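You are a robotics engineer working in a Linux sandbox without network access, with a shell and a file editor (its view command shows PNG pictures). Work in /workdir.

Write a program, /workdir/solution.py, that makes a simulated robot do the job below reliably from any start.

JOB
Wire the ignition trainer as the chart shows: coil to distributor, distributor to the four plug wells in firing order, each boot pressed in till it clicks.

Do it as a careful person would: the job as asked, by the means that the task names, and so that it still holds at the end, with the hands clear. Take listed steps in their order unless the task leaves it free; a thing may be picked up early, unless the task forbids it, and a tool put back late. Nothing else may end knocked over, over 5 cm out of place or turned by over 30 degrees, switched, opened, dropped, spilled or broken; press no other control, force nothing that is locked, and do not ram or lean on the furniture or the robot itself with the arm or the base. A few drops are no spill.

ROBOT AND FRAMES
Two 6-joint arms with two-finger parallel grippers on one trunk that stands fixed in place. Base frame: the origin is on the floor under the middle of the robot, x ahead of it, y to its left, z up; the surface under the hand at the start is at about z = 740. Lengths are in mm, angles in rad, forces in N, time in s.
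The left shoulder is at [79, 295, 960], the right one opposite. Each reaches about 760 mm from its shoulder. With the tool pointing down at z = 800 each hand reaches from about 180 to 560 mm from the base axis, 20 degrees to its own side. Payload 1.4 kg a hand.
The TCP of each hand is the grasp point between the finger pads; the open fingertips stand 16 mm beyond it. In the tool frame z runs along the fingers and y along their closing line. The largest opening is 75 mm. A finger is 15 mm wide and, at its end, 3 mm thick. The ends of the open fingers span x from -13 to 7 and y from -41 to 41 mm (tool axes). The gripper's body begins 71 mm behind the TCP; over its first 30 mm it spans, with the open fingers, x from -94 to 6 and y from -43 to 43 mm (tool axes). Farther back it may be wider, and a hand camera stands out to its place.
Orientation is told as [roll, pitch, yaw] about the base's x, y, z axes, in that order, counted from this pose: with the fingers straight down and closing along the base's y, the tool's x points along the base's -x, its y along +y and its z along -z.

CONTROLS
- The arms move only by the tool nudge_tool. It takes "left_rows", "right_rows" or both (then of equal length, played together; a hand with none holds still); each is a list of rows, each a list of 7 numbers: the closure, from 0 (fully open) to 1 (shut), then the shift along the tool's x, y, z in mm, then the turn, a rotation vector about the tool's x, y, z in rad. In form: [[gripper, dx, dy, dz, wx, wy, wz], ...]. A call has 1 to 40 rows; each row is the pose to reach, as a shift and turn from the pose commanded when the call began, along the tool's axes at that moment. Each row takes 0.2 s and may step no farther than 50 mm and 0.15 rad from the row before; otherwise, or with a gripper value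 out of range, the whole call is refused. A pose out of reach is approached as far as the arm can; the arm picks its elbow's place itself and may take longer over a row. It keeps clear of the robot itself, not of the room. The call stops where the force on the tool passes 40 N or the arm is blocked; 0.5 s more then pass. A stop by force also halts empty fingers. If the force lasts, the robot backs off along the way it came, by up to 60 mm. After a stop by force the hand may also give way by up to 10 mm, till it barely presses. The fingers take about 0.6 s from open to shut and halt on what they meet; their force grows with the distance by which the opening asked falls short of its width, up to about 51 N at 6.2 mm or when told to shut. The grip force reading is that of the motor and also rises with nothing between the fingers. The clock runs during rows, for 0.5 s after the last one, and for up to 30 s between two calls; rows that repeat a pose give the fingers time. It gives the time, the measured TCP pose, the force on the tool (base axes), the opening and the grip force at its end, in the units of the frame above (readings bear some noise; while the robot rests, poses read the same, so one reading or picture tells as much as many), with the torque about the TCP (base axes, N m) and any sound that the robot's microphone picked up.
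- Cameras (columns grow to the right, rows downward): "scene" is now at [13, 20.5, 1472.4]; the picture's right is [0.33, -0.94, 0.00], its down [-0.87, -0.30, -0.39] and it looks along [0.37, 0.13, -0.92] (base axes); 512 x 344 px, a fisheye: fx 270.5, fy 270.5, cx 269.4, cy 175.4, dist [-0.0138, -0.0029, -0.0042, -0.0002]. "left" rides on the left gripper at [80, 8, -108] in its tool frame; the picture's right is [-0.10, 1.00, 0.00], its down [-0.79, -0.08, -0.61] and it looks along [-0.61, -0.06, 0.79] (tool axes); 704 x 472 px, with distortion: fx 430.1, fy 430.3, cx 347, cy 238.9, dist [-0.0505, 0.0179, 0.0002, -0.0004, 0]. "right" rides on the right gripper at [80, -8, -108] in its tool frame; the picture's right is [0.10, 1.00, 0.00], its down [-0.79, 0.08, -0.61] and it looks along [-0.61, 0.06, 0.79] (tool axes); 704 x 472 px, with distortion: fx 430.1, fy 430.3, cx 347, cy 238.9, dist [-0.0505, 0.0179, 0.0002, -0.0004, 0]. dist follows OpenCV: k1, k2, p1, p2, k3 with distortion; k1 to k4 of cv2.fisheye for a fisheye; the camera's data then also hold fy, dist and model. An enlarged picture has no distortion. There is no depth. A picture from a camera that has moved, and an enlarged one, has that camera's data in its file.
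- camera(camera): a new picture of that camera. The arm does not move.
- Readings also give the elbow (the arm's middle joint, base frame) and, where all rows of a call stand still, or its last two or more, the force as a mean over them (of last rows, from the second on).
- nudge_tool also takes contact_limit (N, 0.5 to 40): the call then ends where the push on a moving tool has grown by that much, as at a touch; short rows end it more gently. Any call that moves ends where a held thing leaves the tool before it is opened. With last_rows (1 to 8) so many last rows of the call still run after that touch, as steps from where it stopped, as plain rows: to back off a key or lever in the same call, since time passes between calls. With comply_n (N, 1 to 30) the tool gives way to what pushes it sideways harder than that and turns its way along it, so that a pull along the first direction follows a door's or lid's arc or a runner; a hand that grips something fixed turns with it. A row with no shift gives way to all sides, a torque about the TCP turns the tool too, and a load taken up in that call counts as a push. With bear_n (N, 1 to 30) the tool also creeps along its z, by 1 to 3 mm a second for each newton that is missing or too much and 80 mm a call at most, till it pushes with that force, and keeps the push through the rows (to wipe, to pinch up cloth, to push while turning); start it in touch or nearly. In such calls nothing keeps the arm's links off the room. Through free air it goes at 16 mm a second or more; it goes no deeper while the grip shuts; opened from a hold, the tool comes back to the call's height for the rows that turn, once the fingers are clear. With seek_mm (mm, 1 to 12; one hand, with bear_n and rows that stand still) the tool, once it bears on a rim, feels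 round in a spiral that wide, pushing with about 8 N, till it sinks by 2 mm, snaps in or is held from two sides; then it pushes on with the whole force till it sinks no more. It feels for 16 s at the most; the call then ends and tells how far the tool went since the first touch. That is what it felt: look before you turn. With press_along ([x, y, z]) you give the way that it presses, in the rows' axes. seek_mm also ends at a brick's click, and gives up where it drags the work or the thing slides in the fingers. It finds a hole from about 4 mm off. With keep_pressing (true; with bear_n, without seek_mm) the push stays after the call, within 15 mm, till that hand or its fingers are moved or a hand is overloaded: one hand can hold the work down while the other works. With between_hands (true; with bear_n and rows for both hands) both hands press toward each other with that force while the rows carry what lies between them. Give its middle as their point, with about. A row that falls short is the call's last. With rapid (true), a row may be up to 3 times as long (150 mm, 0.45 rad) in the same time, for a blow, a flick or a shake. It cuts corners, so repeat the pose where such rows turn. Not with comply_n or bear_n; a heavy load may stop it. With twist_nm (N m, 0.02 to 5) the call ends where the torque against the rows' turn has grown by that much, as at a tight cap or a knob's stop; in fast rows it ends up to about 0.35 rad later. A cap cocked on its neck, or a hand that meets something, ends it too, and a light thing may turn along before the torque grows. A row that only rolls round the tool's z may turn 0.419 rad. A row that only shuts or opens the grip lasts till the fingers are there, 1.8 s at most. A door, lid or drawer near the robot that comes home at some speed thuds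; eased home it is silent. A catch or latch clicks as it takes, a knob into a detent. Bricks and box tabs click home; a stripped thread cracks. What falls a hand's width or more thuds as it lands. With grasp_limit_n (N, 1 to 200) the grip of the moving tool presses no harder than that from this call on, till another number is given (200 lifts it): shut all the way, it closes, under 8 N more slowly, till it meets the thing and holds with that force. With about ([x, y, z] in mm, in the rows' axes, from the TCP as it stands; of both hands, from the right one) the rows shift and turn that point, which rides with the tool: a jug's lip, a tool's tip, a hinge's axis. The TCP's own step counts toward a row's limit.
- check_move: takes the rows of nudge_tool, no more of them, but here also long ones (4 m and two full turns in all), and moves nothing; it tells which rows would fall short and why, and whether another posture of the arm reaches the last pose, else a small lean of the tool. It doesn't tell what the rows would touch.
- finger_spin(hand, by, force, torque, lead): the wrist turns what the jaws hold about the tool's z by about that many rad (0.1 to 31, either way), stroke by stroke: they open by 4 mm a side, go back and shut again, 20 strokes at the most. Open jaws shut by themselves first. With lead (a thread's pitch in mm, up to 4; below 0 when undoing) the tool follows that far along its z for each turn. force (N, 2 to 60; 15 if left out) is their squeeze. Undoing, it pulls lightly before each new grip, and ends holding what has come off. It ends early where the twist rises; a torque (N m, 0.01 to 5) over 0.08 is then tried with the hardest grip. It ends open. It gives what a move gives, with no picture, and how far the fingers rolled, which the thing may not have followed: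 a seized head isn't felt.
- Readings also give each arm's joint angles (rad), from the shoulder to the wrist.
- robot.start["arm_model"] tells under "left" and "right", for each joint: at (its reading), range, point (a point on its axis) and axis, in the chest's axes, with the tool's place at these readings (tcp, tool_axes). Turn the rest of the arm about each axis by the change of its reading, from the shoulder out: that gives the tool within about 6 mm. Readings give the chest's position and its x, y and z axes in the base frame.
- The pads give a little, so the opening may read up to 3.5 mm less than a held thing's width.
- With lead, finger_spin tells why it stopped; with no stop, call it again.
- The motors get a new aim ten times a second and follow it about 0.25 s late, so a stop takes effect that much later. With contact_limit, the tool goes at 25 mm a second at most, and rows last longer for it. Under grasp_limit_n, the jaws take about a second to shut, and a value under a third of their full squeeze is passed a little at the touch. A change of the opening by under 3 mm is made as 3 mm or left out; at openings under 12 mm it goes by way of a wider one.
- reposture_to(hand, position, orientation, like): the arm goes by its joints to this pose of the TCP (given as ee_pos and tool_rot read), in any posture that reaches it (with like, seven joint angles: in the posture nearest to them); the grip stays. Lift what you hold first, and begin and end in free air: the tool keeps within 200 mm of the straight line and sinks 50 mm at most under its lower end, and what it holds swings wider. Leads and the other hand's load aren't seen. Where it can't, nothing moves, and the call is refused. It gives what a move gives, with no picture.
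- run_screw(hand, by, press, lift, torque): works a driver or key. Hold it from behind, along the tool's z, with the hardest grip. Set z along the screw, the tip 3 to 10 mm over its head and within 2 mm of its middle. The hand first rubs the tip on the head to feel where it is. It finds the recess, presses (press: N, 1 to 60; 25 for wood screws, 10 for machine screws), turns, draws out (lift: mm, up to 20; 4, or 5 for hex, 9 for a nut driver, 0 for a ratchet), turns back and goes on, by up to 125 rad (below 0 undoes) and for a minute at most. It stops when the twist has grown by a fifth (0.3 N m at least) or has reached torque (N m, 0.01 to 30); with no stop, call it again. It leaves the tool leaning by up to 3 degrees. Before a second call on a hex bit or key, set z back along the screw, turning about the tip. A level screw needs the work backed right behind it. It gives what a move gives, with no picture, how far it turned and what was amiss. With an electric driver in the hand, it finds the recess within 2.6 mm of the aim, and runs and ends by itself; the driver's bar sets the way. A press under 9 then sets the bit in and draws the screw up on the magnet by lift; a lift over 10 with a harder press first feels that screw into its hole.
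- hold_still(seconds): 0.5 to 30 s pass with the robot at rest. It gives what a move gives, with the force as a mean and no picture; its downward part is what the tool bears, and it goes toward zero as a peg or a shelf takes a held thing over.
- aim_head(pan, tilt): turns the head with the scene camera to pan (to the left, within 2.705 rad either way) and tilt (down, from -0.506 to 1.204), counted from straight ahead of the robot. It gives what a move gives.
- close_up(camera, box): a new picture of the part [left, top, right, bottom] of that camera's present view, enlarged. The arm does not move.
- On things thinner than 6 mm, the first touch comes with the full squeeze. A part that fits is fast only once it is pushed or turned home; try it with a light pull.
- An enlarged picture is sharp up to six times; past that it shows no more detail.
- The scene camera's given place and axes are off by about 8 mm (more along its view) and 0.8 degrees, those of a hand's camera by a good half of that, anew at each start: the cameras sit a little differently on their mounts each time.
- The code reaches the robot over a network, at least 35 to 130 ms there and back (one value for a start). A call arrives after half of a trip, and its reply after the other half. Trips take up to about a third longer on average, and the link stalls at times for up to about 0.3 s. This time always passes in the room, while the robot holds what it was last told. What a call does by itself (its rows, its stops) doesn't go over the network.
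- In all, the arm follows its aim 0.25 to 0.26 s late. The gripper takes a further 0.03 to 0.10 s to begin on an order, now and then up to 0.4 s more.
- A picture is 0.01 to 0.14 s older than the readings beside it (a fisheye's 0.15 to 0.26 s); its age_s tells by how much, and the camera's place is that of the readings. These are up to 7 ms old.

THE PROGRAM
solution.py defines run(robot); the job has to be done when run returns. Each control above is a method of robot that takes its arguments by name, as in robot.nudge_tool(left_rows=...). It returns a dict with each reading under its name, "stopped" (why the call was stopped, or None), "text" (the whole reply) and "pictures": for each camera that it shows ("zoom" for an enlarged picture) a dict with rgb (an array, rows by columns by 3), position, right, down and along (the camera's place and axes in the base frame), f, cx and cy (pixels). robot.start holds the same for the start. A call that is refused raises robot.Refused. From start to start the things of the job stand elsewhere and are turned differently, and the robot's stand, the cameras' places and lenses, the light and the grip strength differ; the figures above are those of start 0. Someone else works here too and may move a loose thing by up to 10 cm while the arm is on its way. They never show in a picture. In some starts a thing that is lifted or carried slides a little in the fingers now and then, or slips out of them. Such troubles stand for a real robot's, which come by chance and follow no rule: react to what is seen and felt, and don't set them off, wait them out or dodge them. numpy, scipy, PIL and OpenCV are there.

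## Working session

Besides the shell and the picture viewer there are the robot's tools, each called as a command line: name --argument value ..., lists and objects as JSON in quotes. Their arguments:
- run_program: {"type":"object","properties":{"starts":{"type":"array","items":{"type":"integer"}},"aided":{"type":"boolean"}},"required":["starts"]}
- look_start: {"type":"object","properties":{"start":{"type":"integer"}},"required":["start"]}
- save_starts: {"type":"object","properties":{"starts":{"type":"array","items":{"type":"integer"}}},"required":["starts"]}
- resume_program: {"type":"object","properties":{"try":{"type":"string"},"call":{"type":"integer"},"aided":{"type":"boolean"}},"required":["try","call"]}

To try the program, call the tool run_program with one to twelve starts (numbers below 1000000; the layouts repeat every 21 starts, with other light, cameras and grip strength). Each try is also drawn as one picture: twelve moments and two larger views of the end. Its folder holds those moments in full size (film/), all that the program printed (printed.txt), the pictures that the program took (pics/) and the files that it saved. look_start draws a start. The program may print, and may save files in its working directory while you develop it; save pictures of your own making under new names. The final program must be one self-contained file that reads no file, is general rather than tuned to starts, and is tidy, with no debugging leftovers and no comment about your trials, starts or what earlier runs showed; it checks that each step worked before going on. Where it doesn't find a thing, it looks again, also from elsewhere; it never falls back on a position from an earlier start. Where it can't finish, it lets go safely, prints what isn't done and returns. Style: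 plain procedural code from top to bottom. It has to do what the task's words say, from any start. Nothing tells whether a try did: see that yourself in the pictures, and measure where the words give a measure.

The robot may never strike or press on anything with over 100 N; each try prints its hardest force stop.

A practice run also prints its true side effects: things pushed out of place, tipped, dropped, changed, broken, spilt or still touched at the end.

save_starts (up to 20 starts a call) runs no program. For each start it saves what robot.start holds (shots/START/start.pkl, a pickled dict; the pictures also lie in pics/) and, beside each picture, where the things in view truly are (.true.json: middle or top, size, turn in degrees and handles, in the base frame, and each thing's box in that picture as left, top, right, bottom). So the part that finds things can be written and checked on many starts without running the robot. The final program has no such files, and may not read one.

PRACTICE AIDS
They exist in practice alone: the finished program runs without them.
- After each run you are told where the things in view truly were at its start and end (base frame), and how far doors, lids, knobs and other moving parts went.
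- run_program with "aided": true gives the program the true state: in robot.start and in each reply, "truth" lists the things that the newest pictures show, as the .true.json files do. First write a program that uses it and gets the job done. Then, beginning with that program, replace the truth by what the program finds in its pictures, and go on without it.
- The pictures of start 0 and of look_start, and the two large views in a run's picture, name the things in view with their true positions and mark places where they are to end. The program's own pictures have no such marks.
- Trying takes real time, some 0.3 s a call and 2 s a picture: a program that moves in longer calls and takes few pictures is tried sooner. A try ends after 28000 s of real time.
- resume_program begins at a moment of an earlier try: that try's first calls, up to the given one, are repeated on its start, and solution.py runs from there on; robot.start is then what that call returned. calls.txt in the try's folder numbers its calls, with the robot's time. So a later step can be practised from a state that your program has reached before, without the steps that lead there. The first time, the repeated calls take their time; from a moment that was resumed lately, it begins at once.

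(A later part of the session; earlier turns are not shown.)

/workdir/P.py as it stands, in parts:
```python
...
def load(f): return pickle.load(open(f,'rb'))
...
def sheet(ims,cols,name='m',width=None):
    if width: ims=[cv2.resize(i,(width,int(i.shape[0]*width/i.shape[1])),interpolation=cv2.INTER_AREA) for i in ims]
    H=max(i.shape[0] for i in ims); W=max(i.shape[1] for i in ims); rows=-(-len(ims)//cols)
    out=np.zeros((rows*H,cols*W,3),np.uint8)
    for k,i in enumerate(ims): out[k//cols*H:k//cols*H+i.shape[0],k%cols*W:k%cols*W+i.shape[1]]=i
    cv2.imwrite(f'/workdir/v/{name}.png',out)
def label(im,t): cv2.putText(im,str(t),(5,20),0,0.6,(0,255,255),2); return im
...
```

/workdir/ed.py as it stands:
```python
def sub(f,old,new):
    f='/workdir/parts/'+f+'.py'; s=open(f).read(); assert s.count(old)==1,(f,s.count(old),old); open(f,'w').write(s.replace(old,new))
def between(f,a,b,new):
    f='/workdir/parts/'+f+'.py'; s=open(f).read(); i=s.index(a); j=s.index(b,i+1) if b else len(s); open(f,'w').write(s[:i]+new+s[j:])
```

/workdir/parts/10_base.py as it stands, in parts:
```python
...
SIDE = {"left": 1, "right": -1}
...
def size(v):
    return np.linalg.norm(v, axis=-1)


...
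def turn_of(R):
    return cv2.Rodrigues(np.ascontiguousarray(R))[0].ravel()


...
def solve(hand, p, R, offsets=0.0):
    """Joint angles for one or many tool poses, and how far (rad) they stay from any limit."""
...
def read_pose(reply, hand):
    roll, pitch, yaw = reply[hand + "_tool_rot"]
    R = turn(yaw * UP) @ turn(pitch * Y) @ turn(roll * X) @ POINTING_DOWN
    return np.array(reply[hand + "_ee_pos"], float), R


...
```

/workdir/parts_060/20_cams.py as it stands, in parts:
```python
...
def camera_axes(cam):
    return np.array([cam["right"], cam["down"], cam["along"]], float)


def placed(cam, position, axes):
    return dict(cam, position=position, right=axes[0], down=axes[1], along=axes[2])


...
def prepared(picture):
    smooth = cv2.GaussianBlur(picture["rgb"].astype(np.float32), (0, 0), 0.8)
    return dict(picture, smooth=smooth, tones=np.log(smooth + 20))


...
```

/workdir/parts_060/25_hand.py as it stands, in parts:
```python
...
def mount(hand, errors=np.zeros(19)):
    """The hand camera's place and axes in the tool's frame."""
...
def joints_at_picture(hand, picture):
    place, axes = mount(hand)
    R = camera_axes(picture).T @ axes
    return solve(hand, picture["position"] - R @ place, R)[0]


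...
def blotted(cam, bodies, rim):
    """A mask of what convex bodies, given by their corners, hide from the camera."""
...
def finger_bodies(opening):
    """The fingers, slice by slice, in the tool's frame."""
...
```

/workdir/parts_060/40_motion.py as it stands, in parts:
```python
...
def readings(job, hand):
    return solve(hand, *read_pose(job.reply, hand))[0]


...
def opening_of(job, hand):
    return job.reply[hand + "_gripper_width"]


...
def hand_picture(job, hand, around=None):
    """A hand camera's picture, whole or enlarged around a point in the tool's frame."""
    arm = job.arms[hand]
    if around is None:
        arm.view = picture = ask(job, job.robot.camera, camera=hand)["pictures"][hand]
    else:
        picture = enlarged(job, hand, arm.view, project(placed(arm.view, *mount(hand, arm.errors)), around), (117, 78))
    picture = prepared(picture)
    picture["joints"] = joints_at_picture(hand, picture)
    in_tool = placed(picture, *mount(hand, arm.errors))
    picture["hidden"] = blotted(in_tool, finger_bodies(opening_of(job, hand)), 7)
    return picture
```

```bash
cd /workdir && cat > a3.py <<'EOF'
from P import *
for f in sorted(glob.glob('shots/*/start.pkl'),key=lambda f:int(f.split('/')[1])):
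    s=load(f); out=[f.split('/')[1]]
    for hand in SIDE:
        p,R=read_pose(s,hand); c=s['pictures'][hand]; pl,ax=mount(hand)
        out+=[(np.array(c['position'])-p)@R-pl, np.degrees(turn_of((camera_axes(c)@R).T@ax)),c['f']]
    print(*out)
EOF
python a3.py
```

```text
0 [0.98 0.09 0.15] [-0.   -0.03 -0.01] 430.1 [ 0.46  0.91 -0.31] [-0.02 -0.02  0.01] 430.1
1 [ 0.6  -0.35  0.25] [ 0.    0.02 -0.03] 430.1 [-0.51  0.9   1.14] [0.05 0.02 0.08] 430.1
2 [0.26 0.76 0.28] [-0.01 -0.06  0.06] 430.1 [-0.46  0.56 -0.45] [0.06 0.01 0.06] 430.1
3 [-0.16  0.6   0.11] [ 0.1  -0.03 -0.03] 430.1 [-0.83  0.3  -0.52] [0.09 0.02 0.04] 430.1
4 [-0.52 -0.48  0.16] [ 0.   -0.04  0.03] 430.1 [-0.13 -0.93 -0.38] [ 0.06 -0.05 -0.  ] 430.1
5 [0.57 0.37 0.45] [-0.01 -0.12  0.07] 430.1 [-0.16  0.63 -0.4 ] [ 0.09 -0.08  0.03] 430.1
6 [-0.13  0.92 -0.  ] [ 0.03  0.   -0.08] 430.1 [-0.84  0.61 -0.45] [ 0.08 -0.11 -0.12] 430.1
7 [-0.95 -0.06  0.19] [ 0.02  0.05 -0.01] 430.1 [-0.6  -0.96 -0.7 ] [0.   0.1  0.04] 430.1
8 [-0.67  0.19  0.31] [0.02 0.08 0.01] 430.1 [-0.5  -0.36 -0.45] [-0.01  0.11 -0.02] 430.1
9 [0.23 0.17 0.21] [-0.12 -0.08  0.  ] 430.1 [-0.35  0.83 -0.11] [-0.02 -0.08 -0.02] 430.1
10 [-0.39 -1.11 -0.02] [-0.1   0.01  0.02] 430.1 [ 0.6  -0.63 -0.47] [ 0.02 -0.01  0.07] 430.1
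11 [ 0.47 -0.71  0.07] [-0.12  0.06 -0.06] 430.1 [ 0.73  0.38 -0.41] [-0.13 -0.01 -0.01] 430.1
12 [-0.59 -0.11  0.28] [-0.06 -0.12 -0.05] 430.1 [-0.72 -0.62 -0.32] [-0.02 -0.08 -0.01] 430.1
13 [ 0.15  0.66 -0.1 ] [-0.14 -0.12  0.09] 430.1 [-0.82  0.87 -0.21] [-0.18 -0.09  0.17] 430.1
14 [-0.34  0.18  0.08] [-0.02 -0.04 -0.14] 430.1 [-0.6  -0.56 -0.03] [ 0.08 -0.07 -0.05] 430.1
15 [0.1  0.83 0.43] [ 0.02 -0.03 -0.1 ] 430.1 [-0.75  0.54 -0.42] [ 0.02  0.06 -0.05] 430.1
16 [ 1.03 -0.03  0.21] [-0.01 -0.12 -0.02] 430.1 [ 0.1   0.72 -0.68] [ 0.09 -0.07 -0.01] 430.1
17 [ 0.08  0.53 -0.14] [-0.01 -0.05  0.03] 430.1 [-0.58  0.84 -0.19] [ 0.04 -0.05  0.02] 430.1
18 [0.45 0.02 0.05] [-0.11 -0.14 -0.02] 430.1 [-0.33  0.58 -0.42] [-0.04 -0.11  0.11] 430.1
19 [ 0.71 -0.4   0.28] [-0.05  0.06 -0.05] 430.1 [ 0.56  0.07 -0.05] [ 0.    0.09 -0.06] 430.1
1001 [-4.98 -1.64  6.29] [-0.15 -0.06  0.01] 430.1 [ 1.11 -0.86 -0.56] [-0.04 -0.09  0.02] 430.1
1002 [-0.38 -0.53  0.33] [-0.12 -0.07  0.04] 430.1 [ 0.48 -0.99 -0.55] [-0.14 -0.11  0.1 ] 430.1
1003 [-0.63  0.58  0.08] [-0.16 -0.   -0.02] 430.1 [-0.69 -0.18 -0.58] [-0.08 -0.03  0.08] 430.1
1006 [ 0.58 -0.19  0.15] [0.02 0.09 0.03] 430.1 [ 0.74  0.25 -0.42] [-0.05  0.11  0.06] 430.1
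```

```bash
cd /workdir && cat > a4.py <<'EOF'
from P import *
import os
for run in ['063_start1001','060_start224','060_start225','059_start223']:
    for f in sorted(glob.glob(f'runs/{run}/cp_front*.pkl')):
        job=SimpleNamespace(**load(f)[1]); out=[run,os.path.basename(f)]
        for hand in SIDE:
            c=job.arms[hand].view
            p,R=read_pose(job.reply,hand); pl,ax=mount(hand); d=(np.array(c['position'])-p)@R-pl
            if size(d)<20: out+=[hand,d, np.degrees(turn_of((camera_axes(c)@R).T@ax))]
        print(*out)
s=load('shots/1001/start.pkl'); print(s.keys()); print(s['text'][:1500] if 'text' in s else '')
EOF
python a4.py; grep -n "mount(\|joints_at_picture" parts/*.py | cut -c1-150
```

```text
063_start1001 cp_frontcentre.pkl right [-0.21 -0.24 -1.16] [-0.   -0.06  0.05]
063_start1001 cp_frontcoil.pkl left [-5.57 -1.3   7.11] [-0.05  0.07  0.09]
060_start224 cp_frontcentre.pkl right [-0.07 -0.15 -0.65] [-0.   -0.03 -0.02]
060_start224 cp_frontcoil.pkl left [-0.36 -0.21  0.72] [ 0.02 -0.03  0.02]
060_start224 cp_fronttower1.pkl left [-0.19 -0.22  0.87] [-0.05 -0.07 -0.01]
060_start224 cp_fronttower2.pkl right [ 0.24 -0.4  -0.69] [-0.   -0.08 -0.03]
060_start224 cp_fronttower3.pkl left [-0.23 -0.05  0.7 ] [-0.   -0.04 -0.01]
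060_start224 cp_fronttower4.pkl left [-0.48 -0.19  0.54] [-0.03 -0.01  0.01]
060_start224 cp_frontwell1.pkl right [-0.02 -0.3  -0.74] [ 0.09 -0.   -0.  ]
060_start224 cp_frontwell2.pkl right [-0.26 -0.69 -0.54] [-0.05 -0.07  0.01]
060_start224 cp_frontwell3.pkl right [-0.38 -0.48 -0.72] [ 0.08 -0.03 -0.01]
060_start224 cp_frontwell4.pkl right [-0.34 -0.6  -0.71] [ 0.07 -0.   -0.  ]
060_start225 cp_frontcentre.pkl right [ 0.08 -0.15 -0.72] [0.08 0.   0.04]
060_start225 cp_frontcoil.pkl left [-0.14 -0.34  0.9 ] [-0.06  0.01 -0.01]
060_start225 cp_fronttower1.pkl left [-0.22 -0.33  0.67] [0.02 0.05 0.01]
060_start225 cp_fronttower2.pkl right [-0.26 -0.28 -0.59] [-0.02 -0.01  0.05]
060_start225 cp_fronttower3.pkl left [-0.12 -0.14  0.39] [-0.01  0.02 -0.03]
060_start225 cp_fronttower4.pkl left [-0.4  -0.65  0.62] [-0.01  0.05  0.  ]
060_start225 cp_frontwell1.pkl right [-0.21 -0.16 -0.72] [0.03 0.01 0.06]
060_start225 cp_frontwell2.pkl right [-0.12 -0.15 -0.53] [0.07 0.01 0.09]
060_start225 cp_frontwell3.pkl right [-0.13 -0.33 -0.67] [ 0.01 -0.06  0.01]
060_start225 cp_frontwell4.pkl right [-0.13 -0.48 -0.76] [0.11 0.   0.05]
059_start223 cp_frontcentre.pkl right [-0.24  0.7   0.65] [ 0.03  0.02 -0.  ]
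059_start223 cp_frontcoil.pkl left [ 0.5  -0.09 -0.69] [ 0.09 -0.02 -0.  ]
059_start223 cp_fronttower1.pkl left [ 0.56 -0.31 -0.52] [ 0.1  -0.06 -0.04]
059_start223 cp_fronttower2.pkl right [-0.34  1.36  0.6 ] [ 0.1  -0.02  0.01]
059_start223 cp_fronttower3.pkl left [ 0.24 -0.22 -0.75] [ 0.02 -0.   -0.03]
059_start223 cp_fronttower4.pkl left [ 0.47 -0.48 -0.81] [-0.01 -0.06 -0.04]
059_start223 cp_frontwell1.pkl right [-0.09  1.2   0.83] [0.11 0.03 0.02]
059_start223 cp_frontwell2.pkl right [-0.35  0.76  0.27] [0.07 0.02 0.  ]
059_start223 cp_frontwell3.pkl right [-0.55  1.24  0.86] [ 0.01  0.02 -0.1 ]
059_start223 cp_frontwell4.pkl right [0.   1.33 0.24] [0.13 0.05 0.02]
dict_keys(['stopped', 'text', 'time', 'left_ee_pos', 'left_tool_rot', 'left_contact_force', 'left_moment', 'left_gripper_width', 'left_finger_force', 'left_joint angles', 'left_elbow', 'right_ee_pos', 'right_tool_rot', 'right_contact_force', 'right_moment', 'right_gripper_width', 'right_finger_force', 'right_joint angles', 'right_elbow', 'chest position', 'chest axes', 'head pan, tilt', 'pictures', 'arm_model'])
time: 0.0
left_ee_pos: [256.3, 92.3, 1004.4]
left_tool_rot: [-0.009, -0.002, -0.003]
left_contact_force: [-0.2, -1.0, 0.3]
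left_moment: [0.01, 0.03, -0.01]
left_gripper_width: 74.9
left_finger_force: 0.1
left_joint angles: [0.71, 0.171, 0.0, 1.541, 1.422, 1.566, 0.707]
left_elbow: [109.0, 258.0, 1219.8]
right_ee_pos: [316.6, -233.8, 1025.5]
right_tool_rot: [0.011, -0.002, 0.003]
right_contact_force: [-0.8, -1.1, -0.1]
right_moment: [0.02, -0.02, 0.06]
right_gripper_width: 74.9
right_finger_force: 0.0
right_joint angles: [0.211, 0.145, 0.0, 1.487, 1.504, 1.56, 0.208]
right_elbow: [117.0, -287.8, 1221.0]
chest position: [0.0, -0.2, 960.0]
chest axes: [[1.0, 0.0, 0.0], [0.0, 1.0, 0.0], [0.0, 0.0, 1.0]]
head pan, tilt: [0.241, 1.101]
parts/25_hand.py:13:def mount(hand, errors=np.zeros(19)):
parts/25_hand.py:22:def joints_at_picture(hand, picture):
parts/25_hand.py:23:    place, axes = mount(hand)
parts/25_hand.py:31:    place, axes = mount(hand, errors)
parts/25_hand.py:66:def find_mount(hand, picture, opening, errors, cov):
parts/25_hand.py:71:        return [(placed(picture, *mount(hand, np.r_[errors[:13], values])), edges)]
parts/40_motion.py:311:        picture = enlarged(job, hand, arm.view, project(placed(arm.view, *mount(hand, arm.errors)), around), (117, 78))
parts/40_motion.py:313:    picture["joints"] = joints_at_picture(hand, picture)
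parts/40_motion.py:314:    in_tool = placed(picture, *mount(hand, arm.errors))
parts/50_setup.py:40:        places = (to_world(job.site, point) - R @ mount(hand, arm.errors)[0]
parts/50_setup.py:53:            errors, cov, fit = find_mount(hand, picture, opening_of(job, hand), arm.errors, arm.cov)
parts/60_take.py:71:    cams = [placed(picture, *mount(hand, arm.errors)) for picture in pictures]
parts/60_take.py:89:    held, cam = job.arms[hand].held, placed(picture, *mount(hand, job.arms[hand].errors))
parts/60_take.py:210:    p = point - R @ (mount(hand, job.arms[hand].errors)[0] + distance * unit([-0.45, 0, 0.89]))
parts/70_plug.py:68:        place, axes = mount(hand, arm.errors)
```

```bash
cd /workdir
python - <<'EOF'
from ed import *
sub('25_hand','''def joints_at_picture(hand, picture):
    place, axes = mount(hand)
    R = camera_axes(picture).T @ axes
    return solve(hand, picture["position"] - R @ place, R)[0]


''','')
sub('40_motion','''    picture = prepared(picture)
    picture["joints"] = joints_at_picture(hand, picture)
    in_tool = placed(picture, *mount(hand, arm.errors))
    picture["hidden"] = blotted(in_tool, finger_bodies(opening_of(job, hand)), 7)
    return picture''','''    hidden = blotted(placed(picture, *mount(hand, arm.errors)), finger_bodies(opening_of(job, hand)), 7)
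    return dict(prepared(picture), joints=readings(job, hand), hidden=hidden)''')
EOF
grep -n "hand_picture\|boot_picture" parts/*.py | cut -c1-140; ls runs/061_start1006/pics | wc -l; awk '{print $2,$4}' runs/061_start1006/calls.txt | tail -n +560 | awk '{printf "%s ", ($2=="camera"?"C":$2=="close_up"?"z":$2=="nudge_tool"?"n":$2=="hold_still"?"h":$2) } NR%50==0{print " <"NR+559" "$1}'; ls runs/061_start1006/pics | grep png | tail -150 | tr '\n' ' ' | sed 's/.png//g'
```

```text
parts/40_motion.py:305:def hand_picture(job, hand, around=None):
parts/50_setup.py:51:        picture = hand_picture(job, hand)
parts/50_setup.py:59:            picture = hand_picture(job, hand)
parts/60_take.py:46:def boot_picture(job, hand):
parts/60_take.py:47:    return tinted(hand_camera(hand, hand_picture(job, hand), job.arms[hand].errors))
parts/60_take.py:83:    pictures = [hand_picture(job, hand)] if whole else []
parts/60_take.py:84:    return pictures + [hand_picture(job, hand, held.tip + (16 - BOOTS[held.kind][0]) * held.axis)]
parts/60_take.py:114:    cam = boot_picture(job, hand)
parts/60_take.py:185:    cam, dice = boot_picture(job, hand), np.random.default_rng(0)
810
h C n n n n n C z n n n C z n C z n C z n n n n z n n n z n n n z n n n n n n n n n n C h C h C n n  <609 1074.8
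n C z n n n reposture_to reposture_to n n n n n C z z z z z z z z z n n n n n n n n n n n n C z n h C n C h C h C h C h C  <659 1169.5
h C n n n n n n n n n C z n h C n C h C h C n n n n n C z n n n C z n C z n C z n z n n z n n z n n  <709 1262.3
n n n n n n n n C h C h C h C h C h C n n n n C z n n n reposture_to reposture_to n n n n n C z z z z z z z z z n n n n n  <759 1348.0
n n n n n n n C z n h C n C h C h C h C h C n n n n n n n n n C z n h C n C h C h C h C h C n n n n  <809 1452.7
n n n n n C z n h C n C h C h C n n n n n C z n n n n n C z n C z n C z n n n n n n n z n n n n n z  <859 1548.0
n n n n n n z n n C z n C z n n n n n n n n n n n n n n C z n h C n C h C h C h C h C h C h C h C h  <909 1648.1
C n n n n n n n n n C z n h C n C h C h C h C h C h C h C n n n n n n n n n C z n h C n C h C h C h  <959 1774.0
C h C n n n n n n n n n C z n h C n C h C h C h C h C h C h C h C h C h C h C h C h n n n C z n h C  <1009 1909.3
n C h C h C h C h C h C h C h C h C n n n n n n n n n C z n h C n C h C h C h C h C n n n n n n n n  <1059 2037.8
n C z n h C n C h C h C n n n n n n n n C z n h C n C h C h C h C h C n n n n n n n n n C z n h C n  <1109 2160.7
C h C h C h C h C h C h C h C n n n n n n n n n n n n n n 553_right 555_right 557_right 562_right 563_zoom 575_scene 576_zoom 577_zoom 578_zoom 579_zoom 580_zoom 581_zoom 582_zoom 583_zoom 584_zoom 597_right 598_zoom 601_left 603_left 606_left 608_left 614_right 615_zoom 619_right 620_zoom 622_right 623_zoom 625_right 626_zoom 631_zoom 635_zoom 639_zoom 651_right 653_right 655_right 659_right 660_zoom 672_scene 673_zoom 674_zoom 675_zoom 676_zoom 677_zoom 678_zoom 679_zoom 680_zoom 681_zoom 694_right 695_zoom 698_left 700_left 702_left 704_left 706_left 708_left 711_left 721_right 722_zoom 725_left 727_left 729_left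 731_left 737_right 738_zoom 743_right 744_zoom 746_right 747_zoom 749_right 750_zoom 752_zoom 755_zoom 758_zoom 769_right 771_right 773_right 775_right 777_right 779_right 785_right 786_zoom 797_scene 798_zoom 799_zoom 800_zoom 801_zoom 802_zoom 803_zoom 804_zoom 805_zoom 806_zoom 819_right 820_zoom 823_left 825_left 827_left 829_left 831_left 833_left 844_right 845_zoom 848_left 850_left 852_left 854_left 856_left 858_left 868_right 869_zoom 873_left 875_left 877_left 879_left 885_right 886_zoom 892_right 893_zoom 895_right 896_zoom 898_right 899_zoom 907_zoom 913_zoom 920_zoom 924_right 925_zoom 927_right 928_zoom 943_right 944_zoom 947_left 949_left 951_left 953_left 955_left 957_left 959_left 962_left 964_left 966_left 976_right 977_zoom 980_left 982_left 984_left 986_left 988_left 990_left 992_left 994_left 
```

View /workdir/runs/061_start1006/film.png

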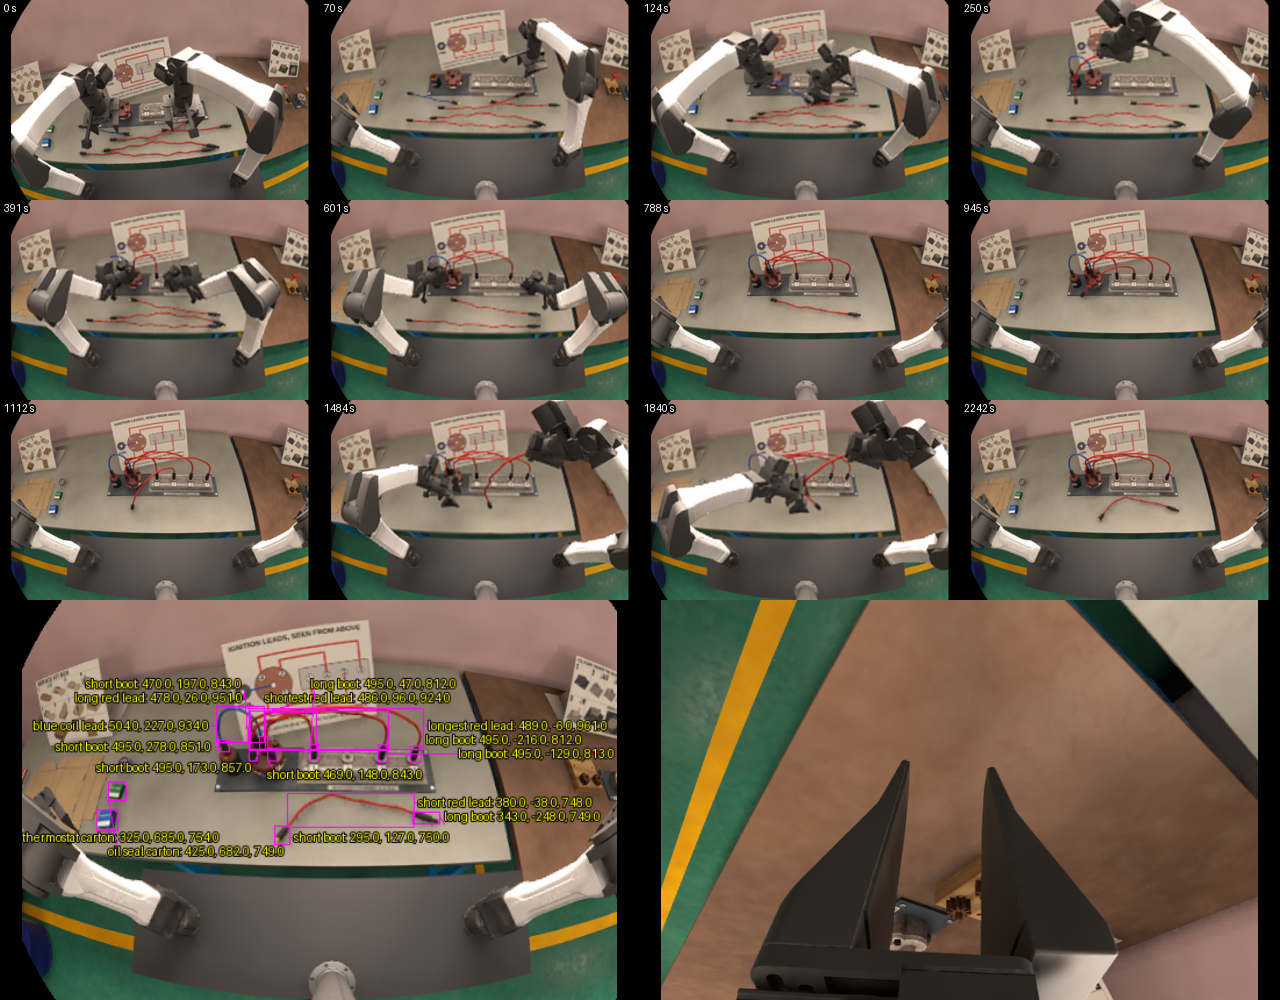

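```bash
cd /workdir && python - <<'EOF'
from P import *
R='runs/061_start1006/pics/'
ims=[label(cv2.imread(R+n+'.png'),n) for n in ['651_right','655_right','659_right','779_right','785_right','833_left','858_left','879_left','924_right','966_left','994_left','708_left']]
sheet(ims,4,width=470)
EOF
```

```text
(no output)
```

View /workdir/v/m.png

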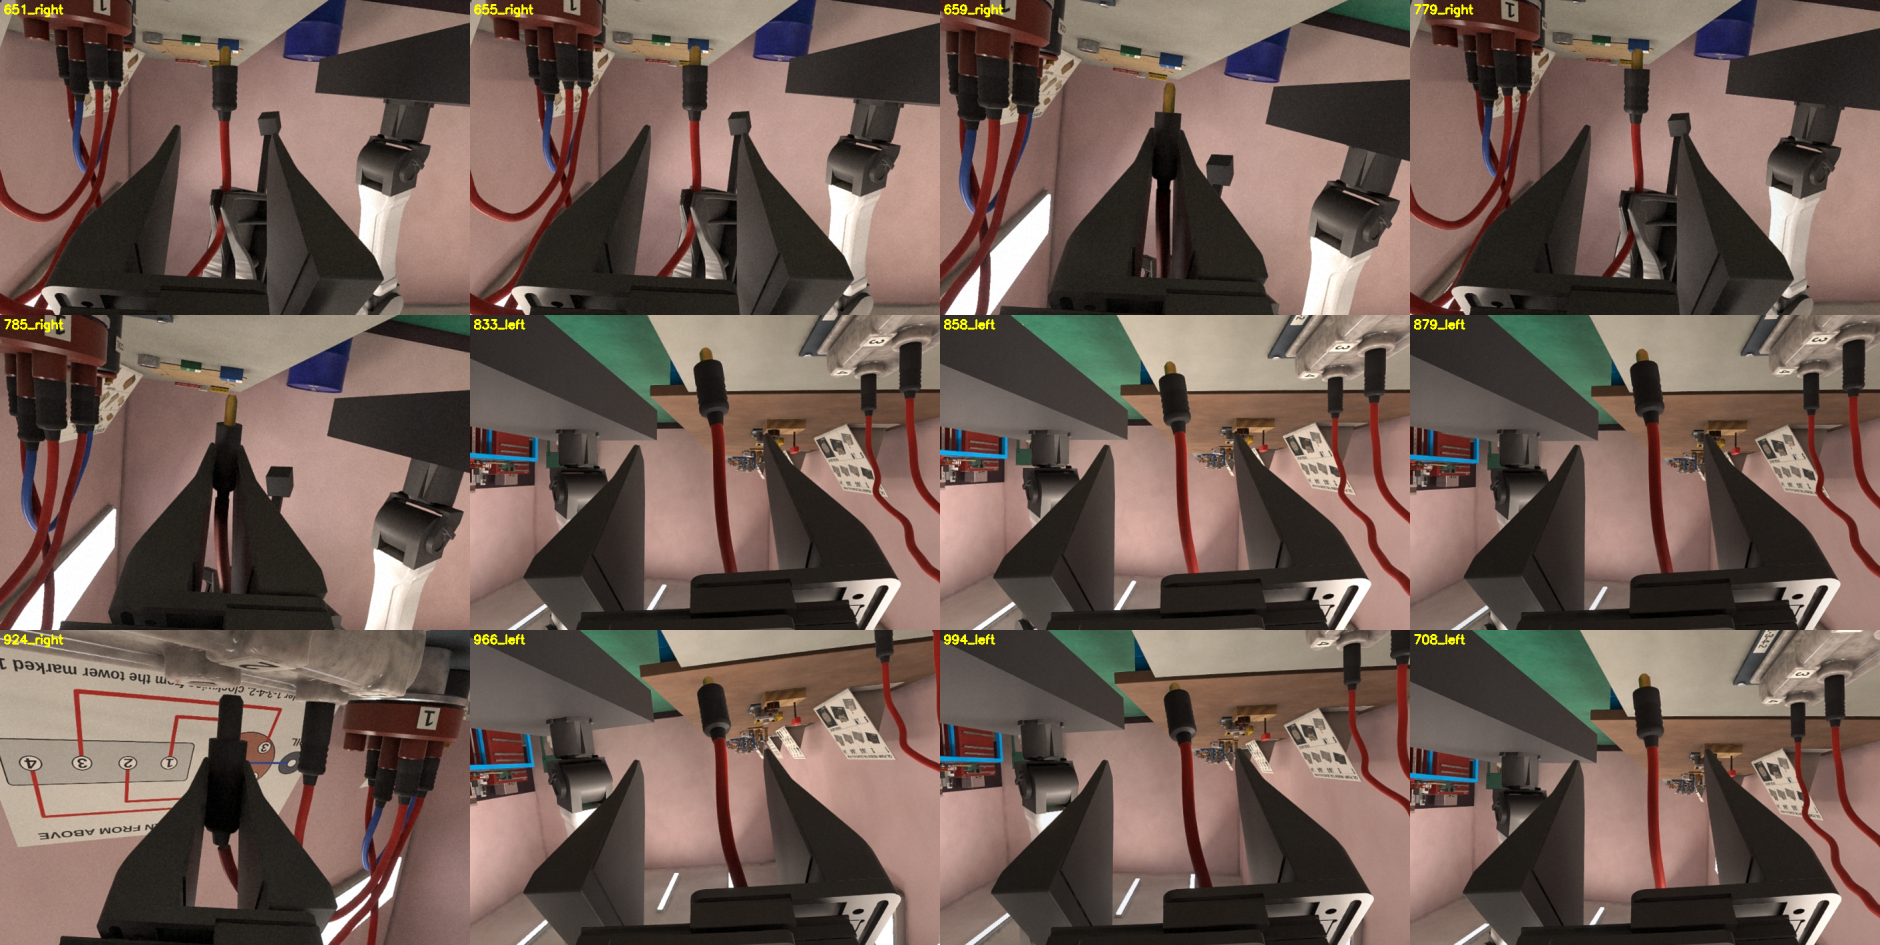

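```bash
cd /workdir && sed -n 655,667p runs/061_start1006/calls.txt; cat > solution.py <<'EOF'
def run(robot):
    r = robot.camera(camera="scene")
    print(list(r.keys()))
    robot.close_up(camera="scene", box=[170, 60, 350, 200])
    robot.camera(camera="left")
    robot.camera(camera="right")
    s = robot.start
    print({k: s[k] for k in s if "ee_pos" in k or "rot" in k or "width" in k})
EOF
```

```text
655 1163.4 s camera
656 1168.0 s hold_still
657 1168.1 s camera
658 1169.4 s hold_still
659 1169.5 s camera
660 1170.7 s hold_still
661 1170.8 s camera
662 1173.6 s nudge_tool
663 1175.0 s nudge_tool
664 1177.2 s nudge_tool
665 1178.9 s nudge_tool
666 1180.5 s nudge_tool
667 1182.6 s nudge_tool
```

resume_program --try "061_start1006" --call 658

```text
start 1006: the program ran to its end; ended at 1170 s after 4 calls; force stops 2, the hardest at 45 N; side effects: ig two b is still touched; picture: runs/065_start1006/film.png
truly, at the start (base frame, mm): blue coil lead middle [406.0, 299.0, 745.0]; short boot middle [435.0, 444.0, 749.0], turned -11.0 degrees; short boot middle [376.0, 155.0, 749.0], turned 168.0 degrees; shortest red lead middle [369.0, -198.0, 746.0]; short boot middle [383.0, -31.0, 749.0], turned 174.0 degrees; long boot middle [366.0, -376.0, 749.0], turned -2.0 degrees; short red lead middle [363.0, 29.0, 751.0]; short boot middle [349.0, 239.0, 749.0], turned 179.0 degrees; long boot middle [423.0, -184.0, 755.0], turned 13.0 degrees; long red lead middle [306.0, 2.0, 744.0]; short boot middle [290.0, 273.0, 749.0], turned 13.0 degrees; long boot middle [263.0, -274.0, 749.0], turned -19.0 degrees; longest red lead middle [262.0, 88.0, 744.0]; short boot middle [274.0, 410.0, 749.0], turned 60.0 degrees; long boot middle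 [249.0, -245.0, 749.0], turned 177.0 degrees
truly, at the end (base frame, mm): blue coil lead middle [504.0, 228.0, 934.0]; short boot middle [495.0, 173.0, 857.0], turned 25.0 degrees; shortest red lead middle [486.0, 96.0, 924.0]; short boot middle [469.0, 148.0, 843.0], turned 0.0 degrees; long boot middle [495.0, 47.0, 812.0], turned -130.0 degrees; short red lead middle [324.0, -46.0, 1062.0]; short boot middle [310.0, -7.0, 867.0], turned 161.0 degrees; long boot middle [340.0, -198.0, 1144.0], turned 19.0 degrees; long red lead middle [487.0, 31.0, 954.0]; short boot middle [470.0, 198.0, 843.0], turned -21.0 degrees; long boot middle [495.0, -128.0, 812.0], turned 116.0 degrees; longest red lead middle [481.0, -2.0, 957.0]; long boot middle [495.0, -216.0, 812.0], turned 88.0 degrees; wiring chart middle [739.0, 87.0, 873.0], turned -75.0 degrees
['stopped', 'text', 'taken', 'pictures']
{'left_ee_pos': [318.1, 46.7, 914.6], 'left_tool_rot': [-0.225, -0.841, -1.429], 'left_gripper_width': 65.1, 'right_ee_pos': [330.4, -184.3, 1166.3], 'right_tool_rot': [-0.736, -0.213, 1.403], 'right_gripper_width': 16.4}
```

```bash
cd /workdir && sed -n 609,618p runs/061_start1006/calls.txt; grep -n reposture runs/061_start1006/calls.txt | tr '\n' ' '
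```

```text
609 1074.8 s nudge_tool
610 1076.4 s nudge_tool
611 1076.4 s camera
612 1076.5 s close_up
613 1082.9 s nudge_tool
614 1084.9 s nudge_tool
615 1087.1 s nudge_tool
616 1087.9 s reposture_to
617 1088.7 s reposture_to
618 1092.9 s nudge_tool
522:522 923.9 s reposture_to 523:523 924.7 s reposture_to 616:616 1087.9 s reposture_to 617:617 1088.7 s reposture_to 738:738 1309.8 s reposture_to 739:739 1310.6 s reposture_to 
```

resume_program --try "061_start1006" --call 612

```text
start 1006: the program ran to its end; ended at 1077 s after 4 calls; force stops 1, the hardest at 40 N; side effects: ig two a is still touched; ig two lead is still touched; picture: runs/066_start1006/film.png
truly, at the start (base frame, mm): blue coil lead middle [406.0, 299.0, 745.0]; short boot middle [435.0, 444.0, 749.0], turned -11.0 degrees; short boot middle [376.0, 155.0, 749.0], turned 168.0 degrees; shortest red lead middle [369.0, -198.0, 746.0]; short boot middle [383.0, -31.0, 749.0], turned 174.0 degrees; long boot middle [366.0, -376.0, 749.0], turned -2.0 degrees; short red lead middle [363.0, 29.0, 751.0]; short boot middle [349.0, 239.0, 749.0], turned 179.0 degrees; long boot middle [423.0, -184.0, 755.0], turned 13.0 degrees; long red lead middle [306.0, 2.0, 744.0]; short boot middle [290.0, 273.0, 749.0], turned 13.0 degrees; long boot middle [263.0, -274.0, 749.0], turned -19.0 degrees; longest red lead middle [262.0, 88.0, 744.0]; short boot middle [274.0, 410.0, 749.0], turned 60.0 degrees; long boot middle [249.0, -245.0, 749.0], turned 177.0 degrees
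truly, at the end (base frame, mm): blue coil lead middle [504.0, 228.0, 934.0]; short boot middle [495.0, 173.0, 857.0], turned 25.0 degrees; short boot middle [495.0, 278.0, 851.0], turned 139.0 degrees; shortest red lead middle [486.0, 96.0, 924.0]; short boot middle [469.0, 148.0, 843.0], turned 0.0 degrees; long boot middle [495.0, 47.0, 812.0], turned -130.0 degrees; short red lead middle [415.0, 20.0, 946.0]; short boot middle [359.0, 84.0, 856.0], turned -101.0 degrees; long red lead middle [486.0, 31.0, 953.0]; short boot middle [470.0, 198.0, 843.0], turned -21.0 degrees; long boot middle [495.0, -128.0, 812.0], turned 116.0 degrees; longest red lead middle [482.0, -2.0, 957.0]; short boot middle [519.0, 199.0, 843.0], turned -39.0 degrees; wiring chart middle [739.0, 87.0, 873.0], turned -75.0 degrees
['stopped', 'text', 'taken', 'pictures']
{'left_ee_pos': [358.9, 78.4, 932.9], 'left_tool_rot': [-0.166, -1.218, -0.941], 'left_gripper_width': 5.2, 'right_ee_pos': [346.7, 97.5, 893.4], 'right_tool_rot': [-0.473, -1.168, 2.053], 'right_gripper_width': 10.8}
```

resume_program --try "061_start1006" --call 614

```text
start 1006: the program ran to its end; ended at 1085 s after 4 calls; force stops 0; side effects: ig two lead is still touched; picture: runs/067_start1006/film.png
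truly, at the start (base frame, mm): blue coil lead middle [406.0, 299.0, 745.0]; short boot middle [435.0, 444.0, 749.0], turned -11.0 degrees; short boot middle [376.0, 155.0, 749.0], turned 168.0 degrees; shortest red lead middle [369.0, -198.0, 746.0]; short boot middle [383.0, -31.0, 749.0], turned 174.0 degrees; long boot middle [366.0, -376.0, 749.0], turned -2.0 degrees; short red lead middle [363.0, 29.0, 751.0]; short boot middle [349.0, 239.0, 749.0], turned 179.0 degrees; long boot middle [423.0, -184.0, 755.0], turned 13.0 degrees; long red lead middle [306.0, 2.0, 744.0]; short boot middle [290.0, 273.0, 749.0], turned 13.0 degrees; long boot middle [263.0, -274.0, 749.0], turned -19.0 degrees; longest red lead middle [262.0, 88.0, 744.0]; short boot middle [274.0, 410.0, 749.0], turned 60.0 degrees; long boot middle [249.0, -245.0, 749.0], turned 177.0 degrees
truly, at the end (base frame, mm): blue coil lead middle [504.0, 228.0, 934.0]; short boot middle [495.0, 173.0, 857.0], turned 25.0 degrees; short boot middle [495.0, 278.0, 851.0], turned 139.0 degrees; shortest red lead middle [486.0, 96.0, 924.0]; short boot middle [469.0, 148.0, 843.0], turned 0.0 degrees; long boot middle [495.0, 47.0, 812.0], turned -130.0 degrees; short red lead middle [396.0, 50.0, 956.0]; short boot middle [272.0, 174.0, 939.0], turned -98.0 degrees; long red lead middle [486.0, 31.0, 953.0]; short boot middle [470.0, 198.0, 843.0], turned -21.0 degrees; long boot middle [495.0, -128.0, 812.0], turned 116.0 degrees; longest red lead middle [482.0, -2.0, 957.0]; short boot middle [519.0, 199.0, 843.0], turned -39.0 degrees; long boot middle [495.0, -216.0, 812.0], turned 88.0 degrees; wiring chart middle [739.0, 87.0, 873.0], turned -75.0 degrees
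['stopped', 'text', 'taken', 'pictures']
{'left_ee_pos': [326.0, 116.0, 956.9], 'left_tool_rot': [-0.038, -1.258, -1.162], 'left_gripper_width': 21.0, 'right_ee_pos': [313.7, 134.7, 918.9], 'right_tool_rot': [-0.665, -1.224, 2.361], 'right_gripper_width': 23.8}
```

```bash
cd /workdir && python - <<'EOF'
from P import *
fs=sorted(glob.glob('runs/066_start1006/pics/*.png'))[-3:]+sorted(glob.glob('runs/067_start1006/pics/*.png'))[-3:]
print(fs)
sheet([label(cv2.imread(f),f[5:8]+f.split('/')[-1]) for f in fs],3,width=620)
EOF
```

```text
['runs/066_start1006/pics/667_zoom.png', 'runs/066_start1006/pics/668_left.png', 'runs/066_start1006/pics/669_right.png', 'runs/067_start1006/pics/670_zoom.png', 'runs/067_start1006/pics/671_left.png', 'runs/067_start1006/pics/672_right.png']
```

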